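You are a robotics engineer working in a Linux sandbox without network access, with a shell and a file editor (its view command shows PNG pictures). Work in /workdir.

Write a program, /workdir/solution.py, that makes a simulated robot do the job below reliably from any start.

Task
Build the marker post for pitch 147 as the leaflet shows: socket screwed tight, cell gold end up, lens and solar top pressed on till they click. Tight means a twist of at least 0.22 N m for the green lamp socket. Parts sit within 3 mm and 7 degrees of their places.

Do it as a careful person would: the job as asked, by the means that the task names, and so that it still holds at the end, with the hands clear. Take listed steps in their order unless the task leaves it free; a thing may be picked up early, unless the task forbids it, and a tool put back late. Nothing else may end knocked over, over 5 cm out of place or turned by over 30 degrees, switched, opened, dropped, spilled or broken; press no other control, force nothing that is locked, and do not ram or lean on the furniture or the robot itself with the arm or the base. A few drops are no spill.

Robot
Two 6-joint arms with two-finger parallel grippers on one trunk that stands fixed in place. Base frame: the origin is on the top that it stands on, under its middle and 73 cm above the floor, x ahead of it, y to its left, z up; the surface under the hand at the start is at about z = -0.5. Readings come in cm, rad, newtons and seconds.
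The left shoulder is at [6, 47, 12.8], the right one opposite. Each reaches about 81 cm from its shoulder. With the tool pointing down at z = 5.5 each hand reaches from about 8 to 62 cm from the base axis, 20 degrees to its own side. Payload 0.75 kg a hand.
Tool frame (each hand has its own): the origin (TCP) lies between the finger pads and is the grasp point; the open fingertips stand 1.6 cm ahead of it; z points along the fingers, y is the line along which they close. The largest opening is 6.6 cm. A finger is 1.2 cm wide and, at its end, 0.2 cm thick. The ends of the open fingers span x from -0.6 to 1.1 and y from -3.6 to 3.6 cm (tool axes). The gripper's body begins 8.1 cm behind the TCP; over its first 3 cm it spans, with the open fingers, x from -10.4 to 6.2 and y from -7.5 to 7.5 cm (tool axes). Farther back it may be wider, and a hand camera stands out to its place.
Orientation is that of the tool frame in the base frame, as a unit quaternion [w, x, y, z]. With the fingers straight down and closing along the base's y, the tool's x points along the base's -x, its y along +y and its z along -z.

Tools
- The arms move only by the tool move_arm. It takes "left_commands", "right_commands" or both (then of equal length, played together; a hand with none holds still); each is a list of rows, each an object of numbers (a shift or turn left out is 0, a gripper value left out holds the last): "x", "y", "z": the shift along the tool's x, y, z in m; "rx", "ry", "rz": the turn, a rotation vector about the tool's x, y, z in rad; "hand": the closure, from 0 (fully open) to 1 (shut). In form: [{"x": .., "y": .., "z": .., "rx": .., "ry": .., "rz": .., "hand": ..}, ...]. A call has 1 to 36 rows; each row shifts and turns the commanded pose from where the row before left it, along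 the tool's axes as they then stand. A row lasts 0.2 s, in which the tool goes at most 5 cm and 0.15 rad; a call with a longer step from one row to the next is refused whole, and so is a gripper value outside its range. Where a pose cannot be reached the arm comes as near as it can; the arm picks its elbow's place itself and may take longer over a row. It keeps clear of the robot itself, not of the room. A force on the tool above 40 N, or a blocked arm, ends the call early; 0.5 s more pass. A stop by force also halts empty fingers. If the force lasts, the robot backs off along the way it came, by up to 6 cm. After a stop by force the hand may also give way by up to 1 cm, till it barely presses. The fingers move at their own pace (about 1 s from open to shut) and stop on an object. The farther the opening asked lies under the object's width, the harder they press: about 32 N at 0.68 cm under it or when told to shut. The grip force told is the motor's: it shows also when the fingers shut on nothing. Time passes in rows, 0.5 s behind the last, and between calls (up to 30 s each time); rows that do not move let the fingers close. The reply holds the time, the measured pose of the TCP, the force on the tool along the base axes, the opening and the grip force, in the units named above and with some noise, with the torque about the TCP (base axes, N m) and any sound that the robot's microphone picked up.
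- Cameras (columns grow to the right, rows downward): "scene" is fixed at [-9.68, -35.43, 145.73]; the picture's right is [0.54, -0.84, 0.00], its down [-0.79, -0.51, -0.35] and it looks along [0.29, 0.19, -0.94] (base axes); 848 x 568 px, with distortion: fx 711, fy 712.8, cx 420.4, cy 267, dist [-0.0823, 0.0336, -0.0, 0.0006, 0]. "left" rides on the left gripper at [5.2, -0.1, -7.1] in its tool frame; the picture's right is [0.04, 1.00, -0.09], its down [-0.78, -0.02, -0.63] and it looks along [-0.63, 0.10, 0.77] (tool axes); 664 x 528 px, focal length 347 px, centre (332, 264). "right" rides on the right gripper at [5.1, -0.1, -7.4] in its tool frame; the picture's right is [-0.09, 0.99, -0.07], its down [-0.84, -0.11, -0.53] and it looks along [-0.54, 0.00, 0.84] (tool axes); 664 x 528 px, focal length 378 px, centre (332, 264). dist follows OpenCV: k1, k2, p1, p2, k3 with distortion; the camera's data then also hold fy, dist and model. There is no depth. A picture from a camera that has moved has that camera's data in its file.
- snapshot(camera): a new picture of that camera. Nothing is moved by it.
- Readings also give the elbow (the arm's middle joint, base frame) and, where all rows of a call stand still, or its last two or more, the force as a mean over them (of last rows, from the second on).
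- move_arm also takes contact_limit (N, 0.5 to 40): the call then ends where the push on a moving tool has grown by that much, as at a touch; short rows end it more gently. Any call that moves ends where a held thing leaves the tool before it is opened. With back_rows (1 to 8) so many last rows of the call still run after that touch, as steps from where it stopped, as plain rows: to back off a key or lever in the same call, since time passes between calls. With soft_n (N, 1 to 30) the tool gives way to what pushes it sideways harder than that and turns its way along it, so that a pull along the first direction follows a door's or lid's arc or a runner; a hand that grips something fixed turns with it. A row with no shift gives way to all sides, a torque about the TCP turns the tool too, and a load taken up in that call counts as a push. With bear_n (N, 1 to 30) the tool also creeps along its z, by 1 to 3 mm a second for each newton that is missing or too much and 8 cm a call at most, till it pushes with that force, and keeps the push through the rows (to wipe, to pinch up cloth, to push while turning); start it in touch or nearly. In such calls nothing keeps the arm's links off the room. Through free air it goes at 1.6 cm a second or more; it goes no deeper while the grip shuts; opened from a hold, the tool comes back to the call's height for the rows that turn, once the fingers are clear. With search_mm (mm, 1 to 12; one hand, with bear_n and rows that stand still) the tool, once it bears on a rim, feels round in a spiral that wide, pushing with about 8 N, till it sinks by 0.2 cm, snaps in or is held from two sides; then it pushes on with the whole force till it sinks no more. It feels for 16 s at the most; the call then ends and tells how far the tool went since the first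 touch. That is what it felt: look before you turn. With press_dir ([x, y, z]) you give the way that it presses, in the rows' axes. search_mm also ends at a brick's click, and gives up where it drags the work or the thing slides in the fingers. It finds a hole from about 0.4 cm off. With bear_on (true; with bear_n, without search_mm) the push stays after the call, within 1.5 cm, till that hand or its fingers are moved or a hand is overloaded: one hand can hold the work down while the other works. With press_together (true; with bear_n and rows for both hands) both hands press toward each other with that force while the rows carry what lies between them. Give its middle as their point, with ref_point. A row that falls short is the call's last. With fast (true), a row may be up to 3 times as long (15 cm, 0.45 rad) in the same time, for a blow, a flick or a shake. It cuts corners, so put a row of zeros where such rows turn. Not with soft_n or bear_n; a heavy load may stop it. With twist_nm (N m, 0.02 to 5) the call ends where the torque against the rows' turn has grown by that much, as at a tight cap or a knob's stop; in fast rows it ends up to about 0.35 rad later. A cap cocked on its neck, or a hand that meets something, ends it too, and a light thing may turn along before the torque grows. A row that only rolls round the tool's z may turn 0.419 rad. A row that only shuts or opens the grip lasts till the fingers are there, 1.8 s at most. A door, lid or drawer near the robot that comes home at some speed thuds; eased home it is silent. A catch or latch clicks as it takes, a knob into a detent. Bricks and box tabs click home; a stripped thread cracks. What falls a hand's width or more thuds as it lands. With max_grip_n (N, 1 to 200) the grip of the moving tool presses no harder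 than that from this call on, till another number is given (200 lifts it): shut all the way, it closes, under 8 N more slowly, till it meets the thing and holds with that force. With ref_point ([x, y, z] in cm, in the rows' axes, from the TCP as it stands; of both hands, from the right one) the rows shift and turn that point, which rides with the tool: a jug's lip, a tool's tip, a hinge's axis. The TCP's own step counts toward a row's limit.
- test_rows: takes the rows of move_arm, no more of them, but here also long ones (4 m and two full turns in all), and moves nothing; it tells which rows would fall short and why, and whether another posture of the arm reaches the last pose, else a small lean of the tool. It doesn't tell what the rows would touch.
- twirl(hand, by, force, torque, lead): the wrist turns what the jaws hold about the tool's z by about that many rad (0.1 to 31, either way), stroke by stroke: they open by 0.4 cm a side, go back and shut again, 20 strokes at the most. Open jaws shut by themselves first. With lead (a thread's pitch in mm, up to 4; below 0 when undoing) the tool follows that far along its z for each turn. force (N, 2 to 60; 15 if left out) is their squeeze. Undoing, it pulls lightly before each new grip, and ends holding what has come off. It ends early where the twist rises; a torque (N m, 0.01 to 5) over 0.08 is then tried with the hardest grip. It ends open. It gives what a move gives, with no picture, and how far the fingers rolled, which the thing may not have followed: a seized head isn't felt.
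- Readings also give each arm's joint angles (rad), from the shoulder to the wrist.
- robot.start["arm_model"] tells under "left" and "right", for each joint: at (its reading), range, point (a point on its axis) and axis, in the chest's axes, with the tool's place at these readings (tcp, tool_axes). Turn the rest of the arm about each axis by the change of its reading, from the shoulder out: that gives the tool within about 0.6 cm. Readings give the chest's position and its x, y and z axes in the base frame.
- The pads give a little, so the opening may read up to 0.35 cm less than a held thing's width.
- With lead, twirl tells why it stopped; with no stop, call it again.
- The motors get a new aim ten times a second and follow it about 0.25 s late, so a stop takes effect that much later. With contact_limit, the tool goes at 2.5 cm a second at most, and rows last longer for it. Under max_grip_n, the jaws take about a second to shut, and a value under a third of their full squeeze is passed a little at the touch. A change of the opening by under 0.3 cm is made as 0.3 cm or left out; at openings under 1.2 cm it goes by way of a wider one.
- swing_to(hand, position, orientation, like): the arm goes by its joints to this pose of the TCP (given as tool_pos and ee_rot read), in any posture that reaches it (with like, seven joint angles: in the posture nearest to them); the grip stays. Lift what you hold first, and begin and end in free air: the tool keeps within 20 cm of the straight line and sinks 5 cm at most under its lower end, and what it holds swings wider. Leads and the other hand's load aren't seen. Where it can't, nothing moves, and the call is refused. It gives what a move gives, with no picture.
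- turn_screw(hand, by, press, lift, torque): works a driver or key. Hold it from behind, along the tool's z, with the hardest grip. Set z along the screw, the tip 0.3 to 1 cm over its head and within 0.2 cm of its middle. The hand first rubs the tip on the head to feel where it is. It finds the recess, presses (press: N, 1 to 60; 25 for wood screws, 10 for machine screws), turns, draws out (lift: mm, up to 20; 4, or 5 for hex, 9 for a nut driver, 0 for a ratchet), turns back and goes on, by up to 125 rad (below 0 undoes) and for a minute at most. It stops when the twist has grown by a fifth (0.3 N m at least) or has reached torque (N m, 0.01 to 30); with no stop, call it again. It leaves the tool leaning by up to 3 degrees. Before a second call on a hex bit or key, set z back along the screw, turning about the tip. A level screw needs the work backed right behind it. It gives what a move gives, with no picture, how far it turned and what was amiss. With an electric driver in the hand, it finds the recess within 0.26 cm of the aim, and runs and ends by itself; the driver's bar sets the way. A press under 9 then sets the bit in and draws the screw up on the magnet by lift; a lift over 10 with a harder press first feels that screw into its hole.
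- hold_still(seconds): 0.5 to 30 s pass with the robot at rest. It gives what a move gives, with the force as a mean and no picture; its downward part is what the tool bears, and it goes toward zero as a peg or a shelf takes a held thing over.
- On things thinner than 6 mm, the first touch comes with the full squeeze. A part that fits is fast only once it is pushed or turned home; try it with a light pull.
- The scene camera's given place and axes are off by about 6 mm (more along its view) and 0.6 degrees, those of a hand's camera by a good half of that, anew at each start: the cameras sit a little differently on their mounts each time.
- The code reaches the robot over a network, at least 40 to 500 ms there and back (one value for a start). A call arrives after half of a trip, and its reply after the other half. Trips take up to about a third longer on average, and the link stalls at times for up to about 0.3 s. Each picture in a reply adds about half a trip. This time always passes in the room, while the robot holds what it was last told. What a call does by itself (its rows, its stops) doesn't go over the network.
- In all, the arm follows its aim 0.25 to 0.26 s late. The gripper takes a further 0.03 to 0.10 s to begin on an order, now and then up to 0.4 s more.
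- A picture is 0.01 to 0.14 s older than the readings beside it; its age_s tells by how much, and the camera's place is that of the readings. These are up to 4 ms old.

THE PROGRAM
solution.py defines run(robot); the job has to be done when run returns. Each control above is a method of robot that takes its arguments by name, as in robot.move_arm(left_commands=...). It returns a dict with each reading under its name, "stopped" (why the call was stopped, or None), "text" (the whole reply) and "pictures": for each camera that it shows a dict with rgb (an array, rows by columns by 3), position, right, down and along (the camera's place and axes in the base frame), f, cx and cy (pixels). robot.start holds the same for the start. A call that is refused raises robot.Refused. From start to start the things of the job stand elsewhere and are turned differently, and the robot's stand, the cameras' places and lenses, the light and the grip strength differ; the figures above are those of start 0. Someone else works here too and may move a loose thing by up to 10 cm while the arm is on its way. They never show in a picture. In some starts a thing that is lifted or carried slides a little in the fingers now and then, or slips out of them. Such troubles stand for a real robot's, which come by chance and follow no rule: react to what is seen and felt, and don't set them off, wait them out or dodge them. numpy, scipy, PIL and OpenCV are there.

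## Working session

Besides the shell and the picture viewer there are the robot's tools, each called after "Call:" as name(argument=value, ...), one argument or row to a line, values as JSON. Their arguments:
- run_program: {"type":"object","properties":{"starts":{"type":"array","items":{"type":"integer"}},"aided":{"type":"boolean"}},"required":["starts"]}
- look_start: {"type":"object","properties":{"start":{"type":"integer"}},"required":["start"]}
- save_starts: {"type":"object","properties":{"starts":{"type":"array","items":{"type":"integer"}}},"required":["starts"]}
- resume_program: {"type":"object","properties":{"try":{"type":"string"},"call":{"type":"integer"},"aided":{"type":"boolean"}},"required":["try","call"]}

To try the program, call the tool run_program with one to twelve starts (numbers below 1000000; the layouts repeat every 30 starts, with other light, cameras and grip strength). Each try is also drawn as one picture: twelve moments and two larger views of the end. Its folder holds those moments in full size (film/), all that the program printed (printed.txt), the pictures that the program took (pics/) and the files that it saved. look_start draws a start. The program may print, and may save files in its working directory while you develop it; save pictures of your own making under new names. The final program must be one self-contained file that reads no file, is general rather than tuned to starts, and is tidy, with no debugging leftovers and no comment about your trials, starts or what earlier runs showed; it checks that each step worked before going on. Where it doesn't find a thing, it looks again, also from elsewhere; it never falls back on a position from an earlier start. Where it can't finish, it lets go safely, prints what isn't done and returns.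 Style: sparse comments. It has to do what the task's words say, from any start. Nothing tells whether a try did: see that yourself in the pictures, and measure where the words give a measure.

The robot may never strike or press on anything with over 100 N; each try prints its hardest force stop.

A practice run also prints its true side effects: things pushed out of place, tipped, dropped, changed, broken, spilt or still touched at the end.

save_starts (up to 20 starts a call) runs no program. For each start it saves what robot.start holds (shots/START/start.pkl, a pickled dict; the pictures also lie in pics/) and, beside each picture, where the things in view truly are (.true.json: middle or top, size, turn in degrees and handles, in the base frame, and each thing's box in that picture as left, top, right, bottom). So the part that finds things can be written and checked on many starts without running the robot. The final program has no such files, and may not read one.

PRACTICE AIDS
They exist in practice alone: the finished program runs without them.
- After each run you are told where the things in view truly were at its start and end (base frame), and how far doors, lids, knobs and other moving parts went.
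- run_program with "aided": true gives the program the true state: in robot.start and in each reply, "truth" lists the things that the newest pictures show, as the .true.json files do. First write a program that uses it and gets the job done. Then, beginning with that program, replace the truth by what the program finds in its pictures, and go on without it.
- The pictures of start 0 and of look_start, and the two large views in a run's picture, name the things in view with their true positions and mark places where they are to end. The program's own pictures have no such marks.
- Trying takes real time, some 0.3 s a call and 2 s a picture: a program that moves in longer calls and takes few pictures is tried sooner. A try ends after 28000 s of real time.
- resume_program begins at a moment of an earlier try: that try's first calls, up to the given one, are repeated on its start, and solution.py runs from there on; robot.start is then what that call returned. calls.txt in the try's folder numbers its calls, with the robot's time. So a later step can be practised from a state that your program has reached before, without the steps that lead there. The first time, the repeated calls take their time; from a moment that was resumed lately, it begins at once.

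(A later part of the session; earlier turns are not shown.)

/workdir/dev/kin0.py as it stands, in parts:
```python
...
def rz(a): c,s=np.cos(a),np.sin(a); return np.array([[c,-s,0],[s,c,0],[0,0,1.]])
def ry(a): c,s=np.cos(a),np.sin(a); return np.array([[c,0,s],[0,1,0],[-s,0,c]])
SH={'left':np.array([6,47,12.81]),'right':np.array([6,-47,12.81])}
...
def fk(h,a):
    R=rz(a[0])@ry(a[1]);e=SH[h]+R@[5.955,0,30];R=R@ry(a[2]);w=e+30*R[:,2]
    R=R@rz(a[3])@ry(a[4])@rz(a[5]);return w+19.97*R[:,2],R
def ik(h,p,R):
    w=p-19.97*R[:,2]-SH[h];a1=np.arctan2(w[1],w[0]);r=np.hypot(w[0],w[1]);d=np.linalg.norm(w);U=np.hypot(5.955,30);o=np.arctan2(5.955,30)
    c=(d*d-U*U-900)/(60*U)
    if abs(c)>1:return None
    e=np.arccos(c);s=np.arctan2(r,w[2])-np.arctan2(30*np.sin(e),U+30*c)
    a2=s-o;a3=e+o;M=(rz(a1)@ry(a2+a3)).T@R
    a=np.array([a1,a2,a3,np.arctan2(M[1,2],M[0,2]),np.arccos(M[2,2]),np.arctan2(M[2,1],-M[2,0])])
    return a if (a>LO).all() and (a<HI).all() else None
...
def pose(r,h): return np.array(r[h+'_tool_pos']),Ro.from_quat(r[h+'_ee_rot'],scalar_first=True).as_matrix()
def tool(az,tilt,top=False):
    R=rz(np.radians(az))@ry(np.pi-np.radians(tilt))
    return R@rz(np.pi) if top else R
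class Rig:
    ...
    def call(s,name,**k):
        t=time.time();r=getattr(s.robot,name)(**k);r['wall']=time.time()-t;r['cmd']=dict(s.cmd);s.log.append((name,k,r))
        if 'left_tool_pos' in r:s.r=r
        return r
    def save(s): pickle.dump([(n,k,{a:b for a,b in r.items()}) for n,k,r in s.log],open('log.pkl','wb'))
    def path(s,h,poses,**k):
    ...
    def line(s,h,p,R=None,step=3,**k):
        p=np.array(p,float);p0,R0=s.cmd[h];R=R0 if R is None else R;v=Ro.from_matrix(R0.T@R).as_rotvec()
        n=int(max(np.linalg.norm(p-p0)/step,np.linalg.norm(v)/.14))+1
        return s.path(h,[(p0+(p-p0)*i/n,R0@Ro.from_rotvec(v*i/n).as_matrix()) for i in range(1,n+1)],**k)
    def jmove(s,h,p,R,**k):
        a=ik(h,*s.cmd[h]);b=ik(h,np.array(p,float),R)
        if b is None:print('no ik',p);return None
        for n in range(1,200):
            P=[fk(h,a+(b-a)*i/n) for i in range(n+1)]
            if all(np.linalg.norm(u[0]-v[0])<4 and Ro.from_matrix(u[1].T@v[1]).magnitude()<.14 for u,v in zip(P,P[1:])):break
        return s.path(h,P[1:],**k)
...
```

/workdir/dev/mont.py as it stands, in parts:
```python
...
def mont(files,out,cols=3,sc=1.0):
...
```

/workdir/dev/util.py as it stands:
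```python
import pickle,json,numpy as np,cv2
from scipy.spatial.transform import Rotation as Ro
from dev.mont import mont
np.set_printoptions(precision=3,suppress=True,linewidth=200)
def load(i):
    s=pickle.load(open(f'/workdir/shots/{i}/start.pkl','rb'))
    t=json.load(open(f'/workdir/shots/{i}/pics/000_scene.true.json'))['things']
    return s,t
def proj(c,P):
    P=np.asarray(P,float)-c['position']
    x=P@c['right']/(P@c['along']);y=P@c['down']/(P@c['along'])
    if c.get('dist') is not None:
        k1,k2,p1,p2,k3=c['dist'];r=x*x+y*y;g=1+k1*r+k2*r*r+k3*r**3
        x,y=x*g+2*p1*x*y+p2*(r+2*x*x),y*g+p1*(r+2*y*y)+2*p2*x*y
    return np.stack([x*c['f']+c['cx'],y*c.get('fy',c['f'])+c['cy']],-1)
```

View /tmp/m.png

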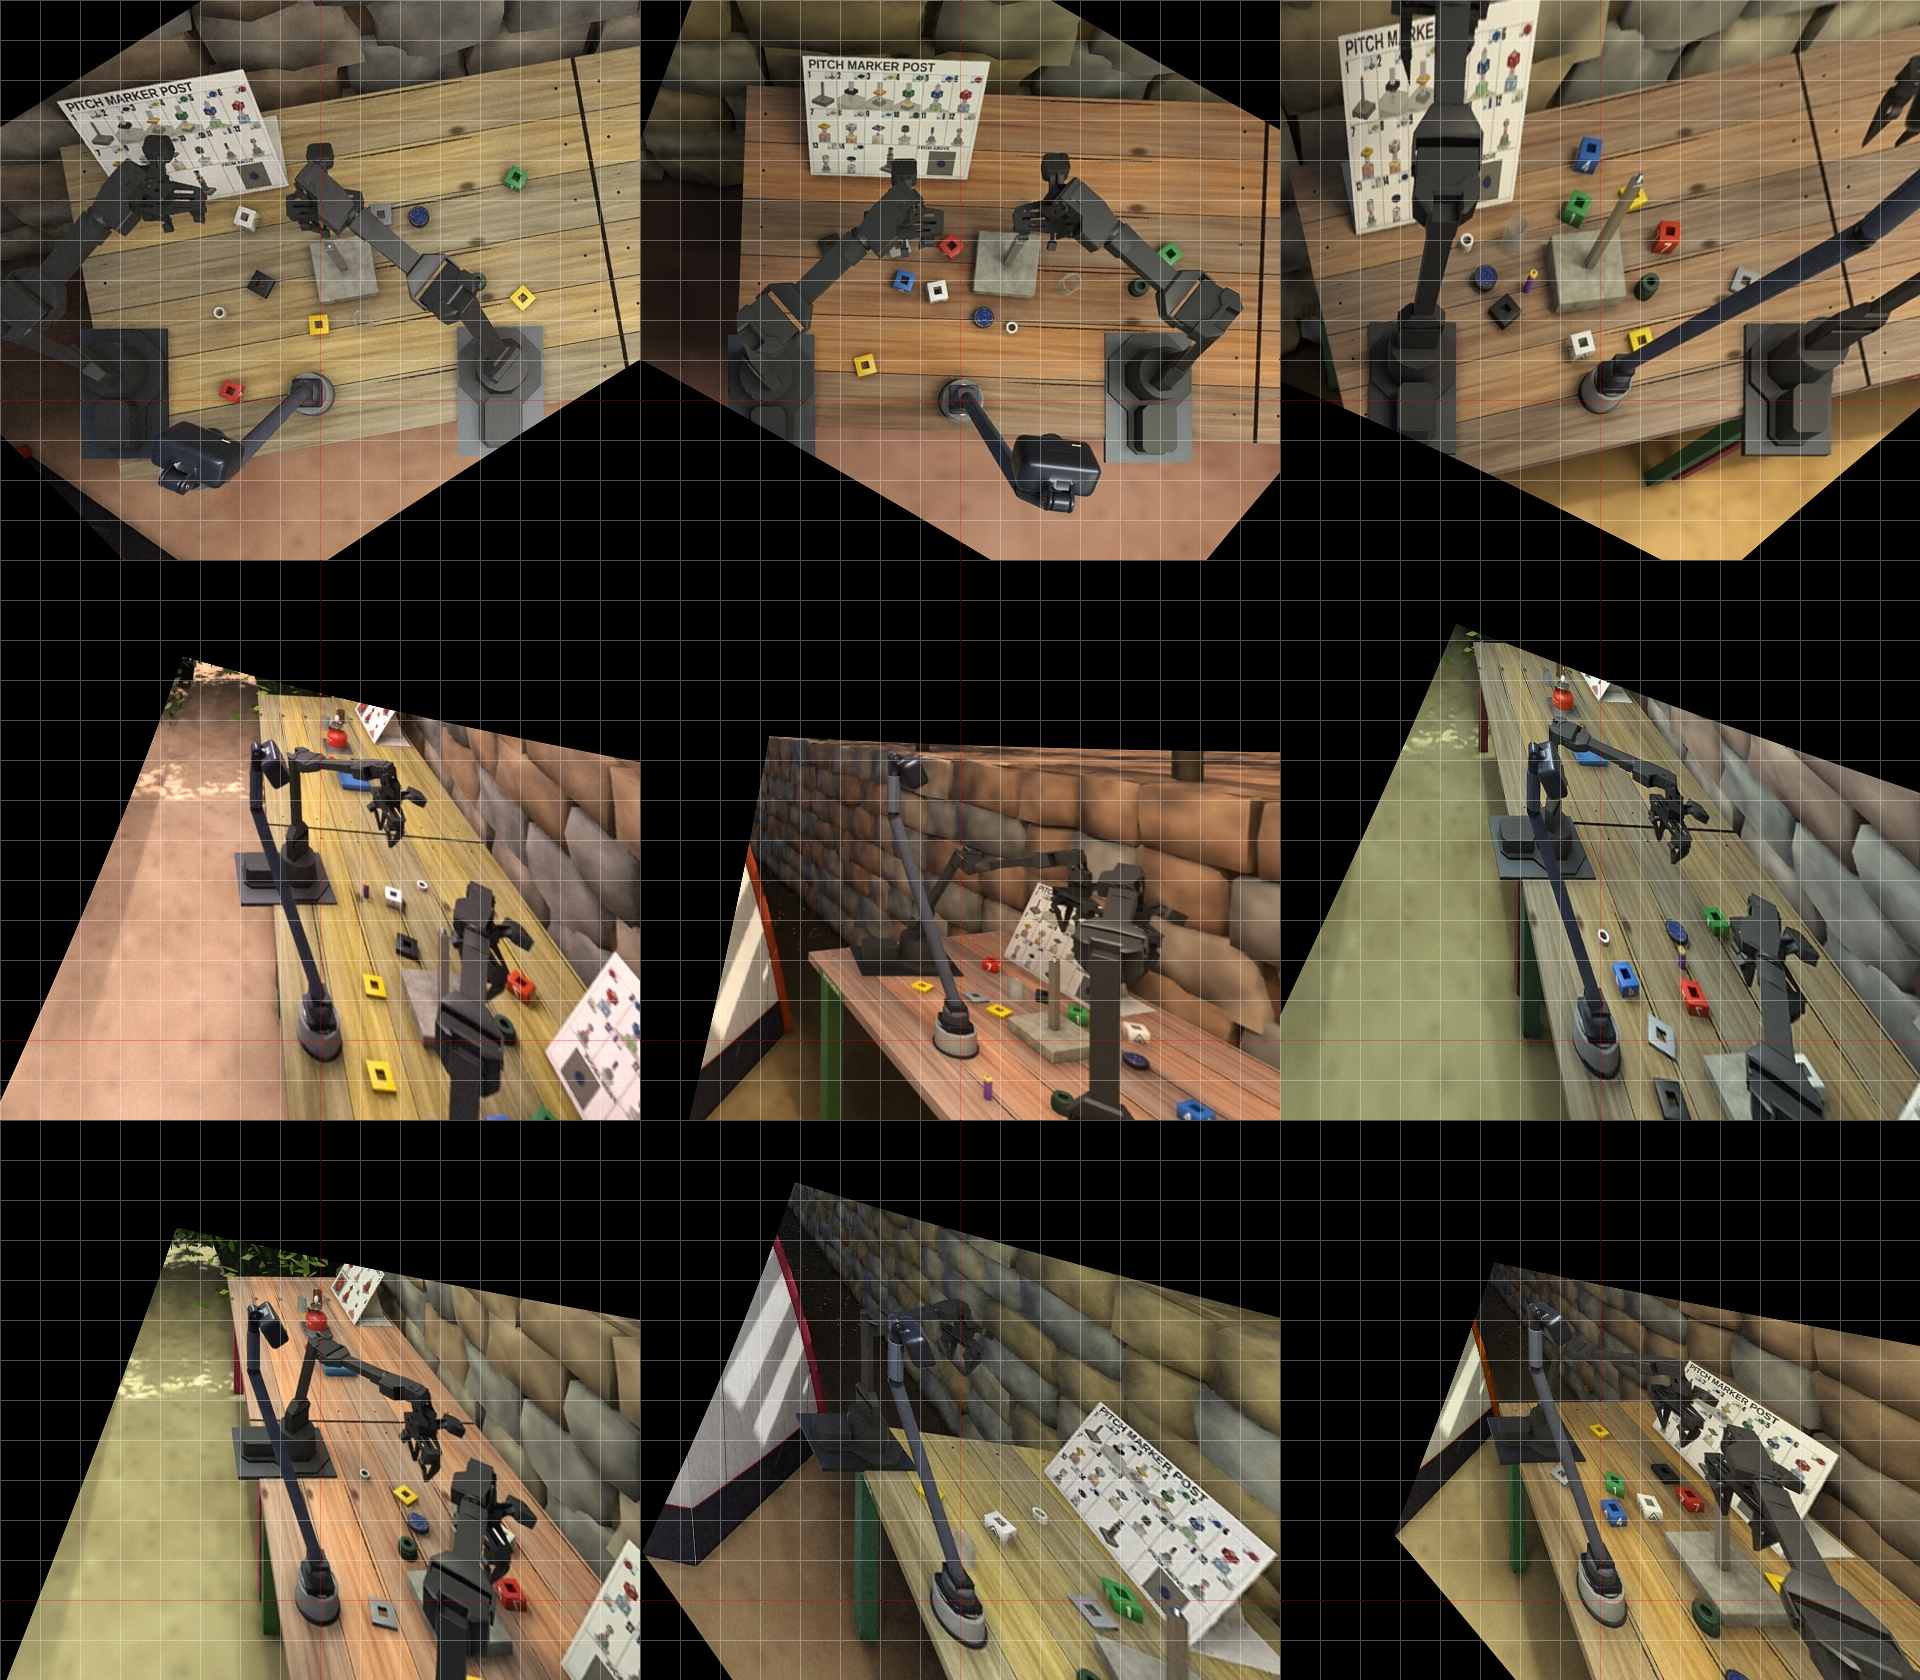

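```bash
cd /workdir; cat > dev/e3.py <<'E'
def run(robot):
    g=Rig(robot);rng=np.random.default_rng(int(robot.start['left_tool_pos'][0]*100))
    TT=robot.start['truth'];T={t['name']:t for t in TT}
    post=np.array(T['marker post foot']['centre']);L=T['leaflet'];a=np.radians(L['yaw']);ln=np.array([-np.sin(a),np.cos(a),0]);lu=np.array([np.cos(a),np.sin(a),0])
    def free(h,a):
        p,R=fk(h,a);e=SH[h]+rz(a[0])@ry(a[1])@[5.955,0,30];w=p-20*R[:,2]
        P=np.vstack([p+np.array([[0,3,1],[0,-3,1],[0,0,0],[0,4,-4],[0,-4,-4],[0,7,-9],[0,-7,-9],[5,0,-8],[-9,0,-10],[0,0,-10],[0,0,-15]])@R.T,np.linspace(e,w,7)])
        if P[:,2].min()<8:return False
        if ((np.hypot(*(P-post)[:,:2].T)<7)&(P[:,2]<2*post[2]+5)).any():return False
        d=(P-L['centre'])@ln
        if (d>7).any() or ((d>-6+(P[:,2]-L['centre'][2])*.6)&(abs((P-L['centre'])@lu)<28)&(P[:,2]<34)).any():return False
        if (np.hypot(P[:,0]+.3*(P[:,2]-8),P[:,1])<11).any():return False
        if (np.hypot(*(P[:11]-SH[h])[:,:2].T)<16).any():return False
        return a[4]>.3
    try:
        for h in SH:
            v=g.cmd[h][0]-SH[h];v[2]=0;v/=np.linalg.norm(v);g.line(h,g.cmd[h][0]-5*v+[0,0,6])
        park={'left':([26,47,30],tool(0,0)),'right':([30,-50,30],tool(0,0))}
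        for h in SH:g.jmove(h,*park[h])
        g.call('snapshot',camera='scene')
        for h in SH:
            sg=1 if h=='left' else -1;n=0
            for it in range(20000):
                if n>=32:break
                top=n>=12;c=np.array([rng.uniform(18,45),sg*rng.uniform(-10,32),0]);v=c-SH[h]
                az=np.degrees(np.arctan2(v[1],v[0]))+rng.uniform(-80,80)
                R=tool(az,rng.uniform(10,65) if top else rng.uniform(-25,25),top)@rz(rng.uniform(-.4,.4))
                p=c-R@(np.array([5.2,0,-7.2])+rng.uniform(18,48)*np.array([-.55,0,.83]))
                b=ik(h,p,R);a=ik(h,*g.cmd[h])
                if b is None or not free(h,b) or not all(free(h,x) for x in np.linspace(a,b,25)[3:]):continue
                if n==31 and not all(free(h,x) for x in np.linspace(b,ik(h,*park[h]),25)[:-4]):continue
                g.jmove(h,p,R);g.call('hold_still',seconds=.5);g.call('snapshot',camera=h);n+=1
                if np.linalg.norm(pose(g.r,h)[0]-g.cmd[h][0])>1.5:print('resync');g.cmd[h]=pose(g.r,h)
            for w in(.25,.5,.75,1,0):
                g.path(h,[g.cmd[h]]*6,hand=w);g.call('snapshot',camera=h)
            g.jmove(h,*park[h])
        if abs(post[1]+8.5)<.2:
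            g.jmove('left',[24,18,38],tool(-70,70,True));h='right'
            for az,t,ro in((90,0,0),(0,0,0),(90,75,0),(90,75,90),(90,75,-90),(90,75,170)):
                g.jmove(h,[22,-8,26] if t<70 else [22,4,24],tool(az,t)@rz(np.radians(ro)));g.call('hold_still',seconds=.5);g.call('snapshot',camera='left')
    finally:g.save()
E
cat dev/kin0.py dev/e3.py > solution.py
```

```text
(no output)
```

Call:
run_program(
  starts=[0,2,5],
  aided=true,
)

```text
start 0: the program ran to its end; ended at 415 s after 241 calls; force stops 0; side effects: none; picture: runs/005_start0/film.png
truly, at the start (base frame, cm): black post plinth middle [27.5, 12.4, 0.3], turned 151.0 degrees; yellow reflector band middle [23.8, -52.8, 0.0], turned 134.0 degrees; green number block middle [53.1, -51.2, 1.0], turned 152.0 degrees; blue number block middle [48.4, -1.0, 1.0], turned 140.0 degrees; red number block middle [0.8, 19.7, 1.0], turned -23.0 degrees; yellow reflector band middle [17.4, -1.8, 0.0], turned 5.0 degrees; white tent block middle [43.6, 15.7, 1.0], turned -110.0 degrees; grey cover plate middle [44.8, -17.5, 0.0], turned -88.0 degrees; purple lamp cell middle [32.2, -28.3, 1.8], turned 54.0 degrees; white light ring middle [20.5, 22.8, 0.2], turned -72.0 degrees; green lamp socket middle [27.8, -41.5, 0.9], turned 157.0 degrees; clear lamp lens middle [18.0, -13.1, 1.8], turned -77.0 degrees; black solar top middle [44.0, -27.0, 0.3], turned -76.0 degrees; marker post foot middle [30.9, -8.5, 10.0], turned -80.0 degrees; leaflet middle [57.8, 26.3, 11.9], turned -80.0 degrees
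truly, at the end (base frame, cm): black post plinth middle [27.5, 12.4, 0.3], turned 151.0 degrees; yellow reflector band middle [23.8, -52.8, 0.0], turned 134.0 degrees; green number block middle [53.1, -51.2, 1.0], turned 152.0 degrees; blue number block middle [48.4, -1.0, 1.0], turned 140.0 degrees; red number block middle [0.8, 19.7, 1.0], turned -23.0 degrees; yellow reflector band middle [17.4, -1.8, 0.0], turned 5.0 degrees; white tent block middle [43.6, 15.7, 1.0], turned -110.0 degrees; grey cover plate middle [44.8, -17.5, 0.0], turned -88.0 degrees; purple lamp cell middle [32.2, -28.3, 1.8], turned 54.0 degrees; white light ring middle [20.5, 22.8, 0.2], turned -72.0 degrees; green lamp socket middle [27.8, -41.5, 0.9], turned 157.0 degrees; clear lamp lens middle [18.0, -13.1, 1.8], turned -77.0 degrees; black solar top middle [44.0, -27.0, 0.3], turned -76.0 degrees; marker post foot middle [30.9, -8.5, 10.0], turned -80.0 degrees

start 2: the program ran to its end; ended at 433 s after 230 calls; force stops 0; side effects: none; picture: runs/005_start2/film.png
truly, at the start (base frame, cm): black post plinth middle [42.2, 21.4, -0.1], turned -117.0 degrees; yellow reflector band middle [56.4, -22.2, -0.4], turned -94.0 degrees; green number block middle [43.1, -20.4, 0.6], turned 1.0 degrees; blue number block middle [32.9, -22.3, 0.6], turned -20.0 degrees; red number block middle [50.0, -2.7, 0.6], turned -129.0 degrees; yellow reflector band middle [35.3, 40.0, -0.4], turned 111.0 degrees; white tent block middle [27.6, 31.4, 0.6], turned -45.0 degrees; grey cover plate middle [47.2, -33.5, -0.5], turned 164.0 degrees; purple lamp cell middle [21.0, 5.6, 1.5], turned 114.0 degrees; white light ring middle [22.8, -3.1, -0.2], turned 43.0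 degrees; green lamp socket middle [20.1, -35.1, 0.5], turned 16.0 degrees; clear lamp lens middle [29.0, 12.9, 1.5], turned 9.0 degrees; black solar top middle [34.9, 25.2, -0.1], turned 97.0 degrees; marker post foot middle [33.9, 0.8, 10.1], turned -84.0 degrees; leaflet middle [59.9, 38.4, 13.2], turned -81.0 degrees
truly, at the end (base frame, cm): black post plinth middle [42.2, 21.4, -0.1], turned -117.0 degrees; yellow reflector band middle [56.4, -22.2, -0.4], turned -94.0 degrees; green number block middle [43.1, -20.4, 0.6], turned 1.0 degrees; blue number block middle [32.9, -22.3, 0.6], turned -20.0 degrees; red number block middle [50.0, -2.7, 0.6], turned -129.0 degrees; yellow reflector band middle [35.3, 40.0, -0.4], turned 111.0 degrees; white tent block middle [27.6, 31.4, 0.6], turned -45.0 degrees; grey cover plate middle [47.2, -33.5, -0.5], turned 164.0 degrees; purple lamp cell middle [21.0, 5.6, 1.5], turned 114.0 degrees; white light ring middle [22.8, -3.1, -0.2], turned 43.0 degrees; green lamp socket middle [20.1, -35.1, 0.5], turned 16.0 degrees; clear lamp lens middle [29.0, 12.9, 1.5], turned 9.0 degrees; black solar top middle [34.9, 25.2, -0.1], turned 97.0 degrees; leaflet middle [59.9, 38.4, 13.2], turned -81.0 degrees

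start 5: the program ran to its end; ended at 417 s after 229 calls; force stops 0; side effects: none; picture: runs/005_start5/film.png
truly, at the start (base frame, cm): black post plinth middle [32.7, -21.3, 0.2], turned -62.0 degrees; yellow reflector band middle [18.4, -10.6, -0.1], turned 100.0 degrees; green number block middle [43.3, 18.4, 1.0], turned 57.0 degrees; blue number block middle [33.0, 19.4, 1.0], turned 177.0 degrees; red number block middle [58.2, -9.5, 1.0], turned -30.0 degrees; yellow reflector band middle [11.8, 8.7, -0.1], turned 95.0 degrees; white tent block middle [35.9, -36.8, 1.0], turned 23.0 degrees; grey cover plate middle [20.3, 41.2, -0.2], turned 131.0 degrees; purple lamp cell middle [27.7, -39.4, 1.8], turned 79.0 degrees; white light ring middle [48.5, -42.4, 0.1], turned 135.0 degrees; green lamp socket middle [46.8, 0.0, 0.9], turned 125.0 degrees; clear lamp lens middle [18.1, 21.0, 1.9], turned 134.0 degrees; black solar top middle [28.2, 36.8, 0.2], turned 83.0 degrees; marker post foot middle [33.8, -4.2, 10.9], turned -84.0 degrees; leaflet middle [61.2, 26.2, 12.8], turned -83.0 degrees
truly, at the end (base frame, cm): black post plinth middle [32.7, -21.3, 0.2], turned -62.0 degrees; yellow reflector band middle [18.4, -10.6, -0.1], turned 100.0 degrees; green number block middle [43.3, 18.4, 1.0], turned 57.0 degrees; blue number block middle [33.0, 19.4, 1.0], turned 177.0 degrees; red number block middle [58.2, -9.5, 1.0], turned -30.0 degrees; yellow reflector band middle [11.8, 8.7, -0.1], turned 95.0 degrees; white tent block middle [35.9, -36.8, 1.0], turned 23.0 degrees; grey cover plate middle [20.3, 41.2, -0.2], turned 131.0 degrees; purple lamp cell middle [27.7, -39.4, 1.8], turned 79.0 degrees; white light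 ring middle [48.5, -42.4, 0.1], turned 135.0 degrees; green lamp socket middle [46.8, 0.0, 0.9], turned 125.0 degrees; clear lamp lens middle [18.1, 21.0, 1.9], turned 134.0 degrees; black solar top middle [28.2, 36.8, 0.2], turned 83.0 degrees
```

```bash
cd /workdir; cat >> dev/util.py <<'E'
def shots(run):
    L=pickle.load(open(f'/workdir/runs/{run}/log.pkl','rb'));out=[];last=None
    for n,k,r in L:
        if 'left_tool_pos' in r:last=r
        for h,p in r['pictures'].items():out.append((h,p,last,r.get('truth')))
    return out
def M4(R,p):
    T=np.eye(4);T[:3,:3]=R;T[:3,3]=p;return T
def toolT(r,h):return M4(Ro.from_quat(r[h+'_ee_rot'],scalar_first=True).as_matrix(),r[h+'_tool_pos'])
def camT(c):return M4(Ro.from_matrix(np.stack([c['right'],c['down'],c['along']],1)).as_matrix(),c['position'])
E
cat > /tmp/a.py <<'E'
from dev.util import *
S=shots('005_start0')
print([t for t in S[10][3] if 'box' in t][:2])
ims=[]
for h,c,r,t in S[-6:]:
    im=(255*(c['rgb'][...,::-1]/255.)**.55).astype('uint8').copy()
    ims.append(im)
for h,c,r,t in [S[i] for i in (6,20,25,44,58,63)]:
    im=c['rgb'][...,::-1].copy()
    for x in t:
        P=np.array([*x['centre'][:2],x['foot_top_z'][1]])
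        if (P-c['position'])@c['along']>1:cv2.circle(im,tuple(proj(c,P).astype(int)),3,(0,0,255),-1)
    ims.append(im)
mont(ims,'/tmp/m.png',3,.95)
E
python3 /tmp/a.py
```

```text
[]
```

View /tmp/m.png

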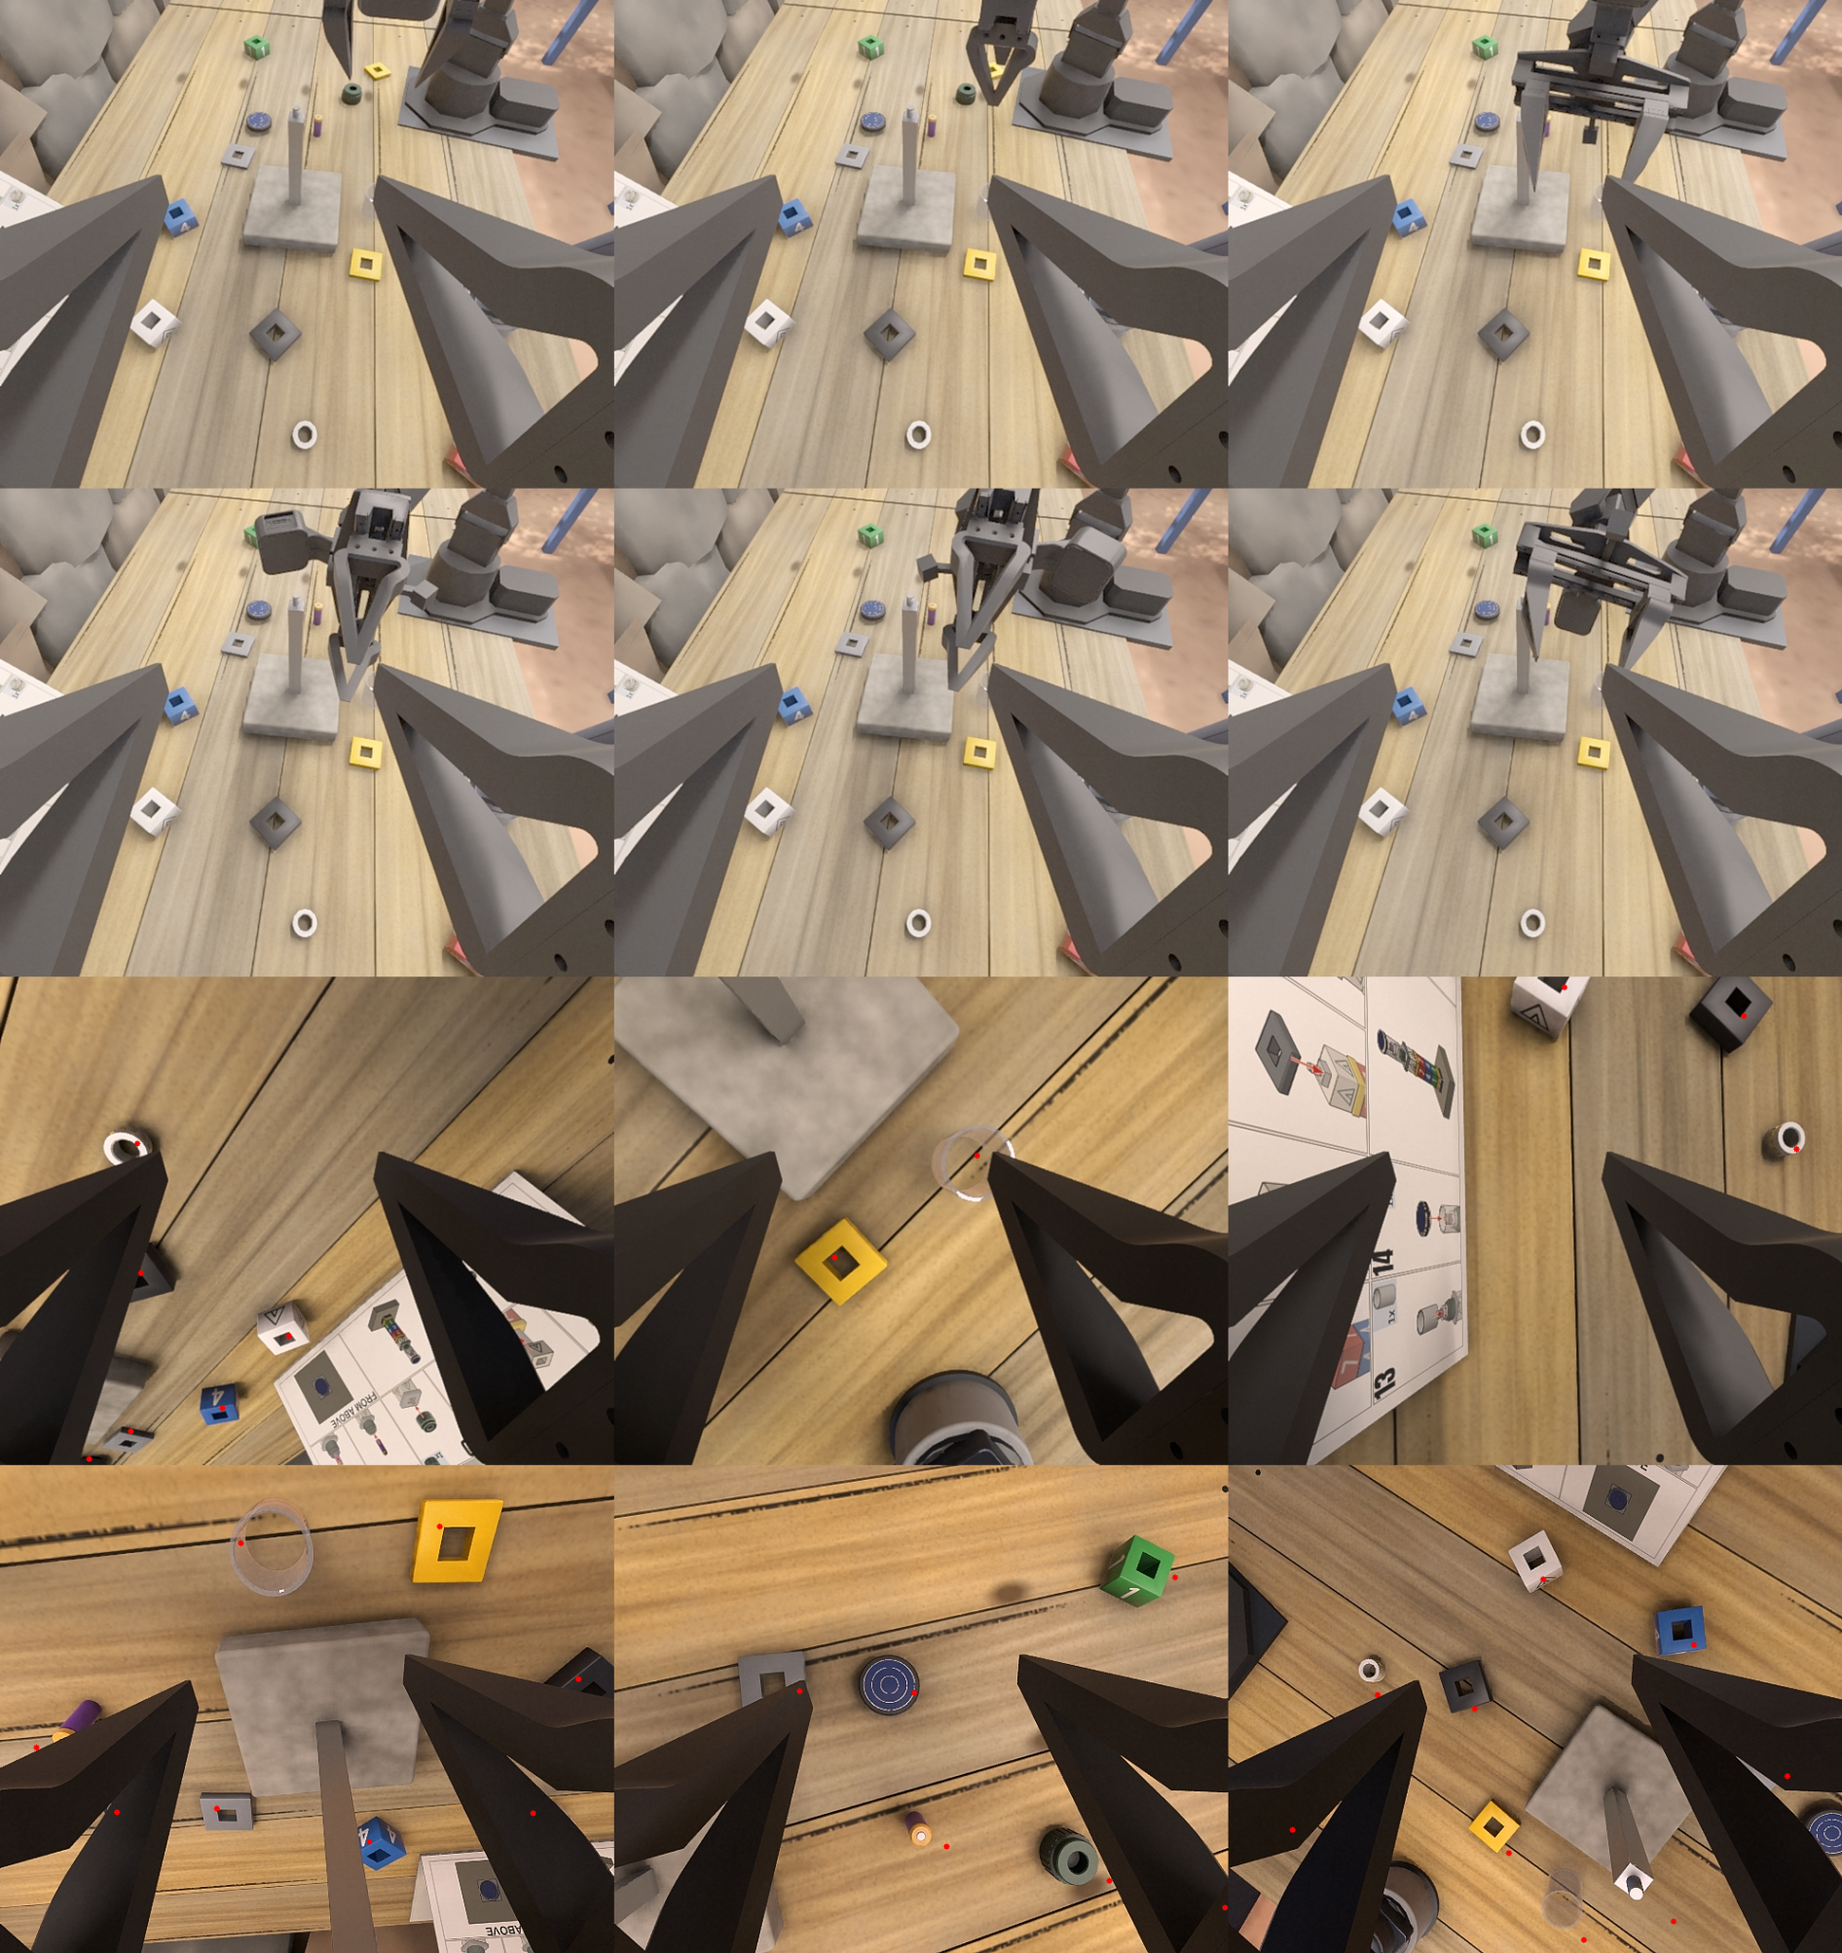

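```bash
cd /workdir; cat > /tmp/a.py <<'E'
from dev.util import *
import glob
f=sorted(glob.glob('runs/004_start0/pics/*.png'))
def c(i,x,y,r):
    im=cv2.imread(f[i] if isinstance(i,int) else i)[y-r:y+r,x-r:x+r]
    im=(255*(im/255.)**.7).astype('uint8')
    return cv2.resize(im,(480,480),interpolation=cv2.INTER_CUBIC)
mont([c(3,310,238,80),c(4,318,238,80),c(5,343,262,80),c(6,303,242,90),c(10,320,165,80),c(11,342,243,80),c(13,325,165,60),c(16,320,162,70),c(22,332,168,80),c(24,75,155,70),c(27,278,190,100),c(33,328,135,45),c('shots/0/pics/000_right.png',395,122,55),c(36,330,232,35),c(39,310,130,120),c(31,285,170,110)],'/tmp/m.png',4,1)
E
python3 /tmp/a.py
```

```text
(no output)
```

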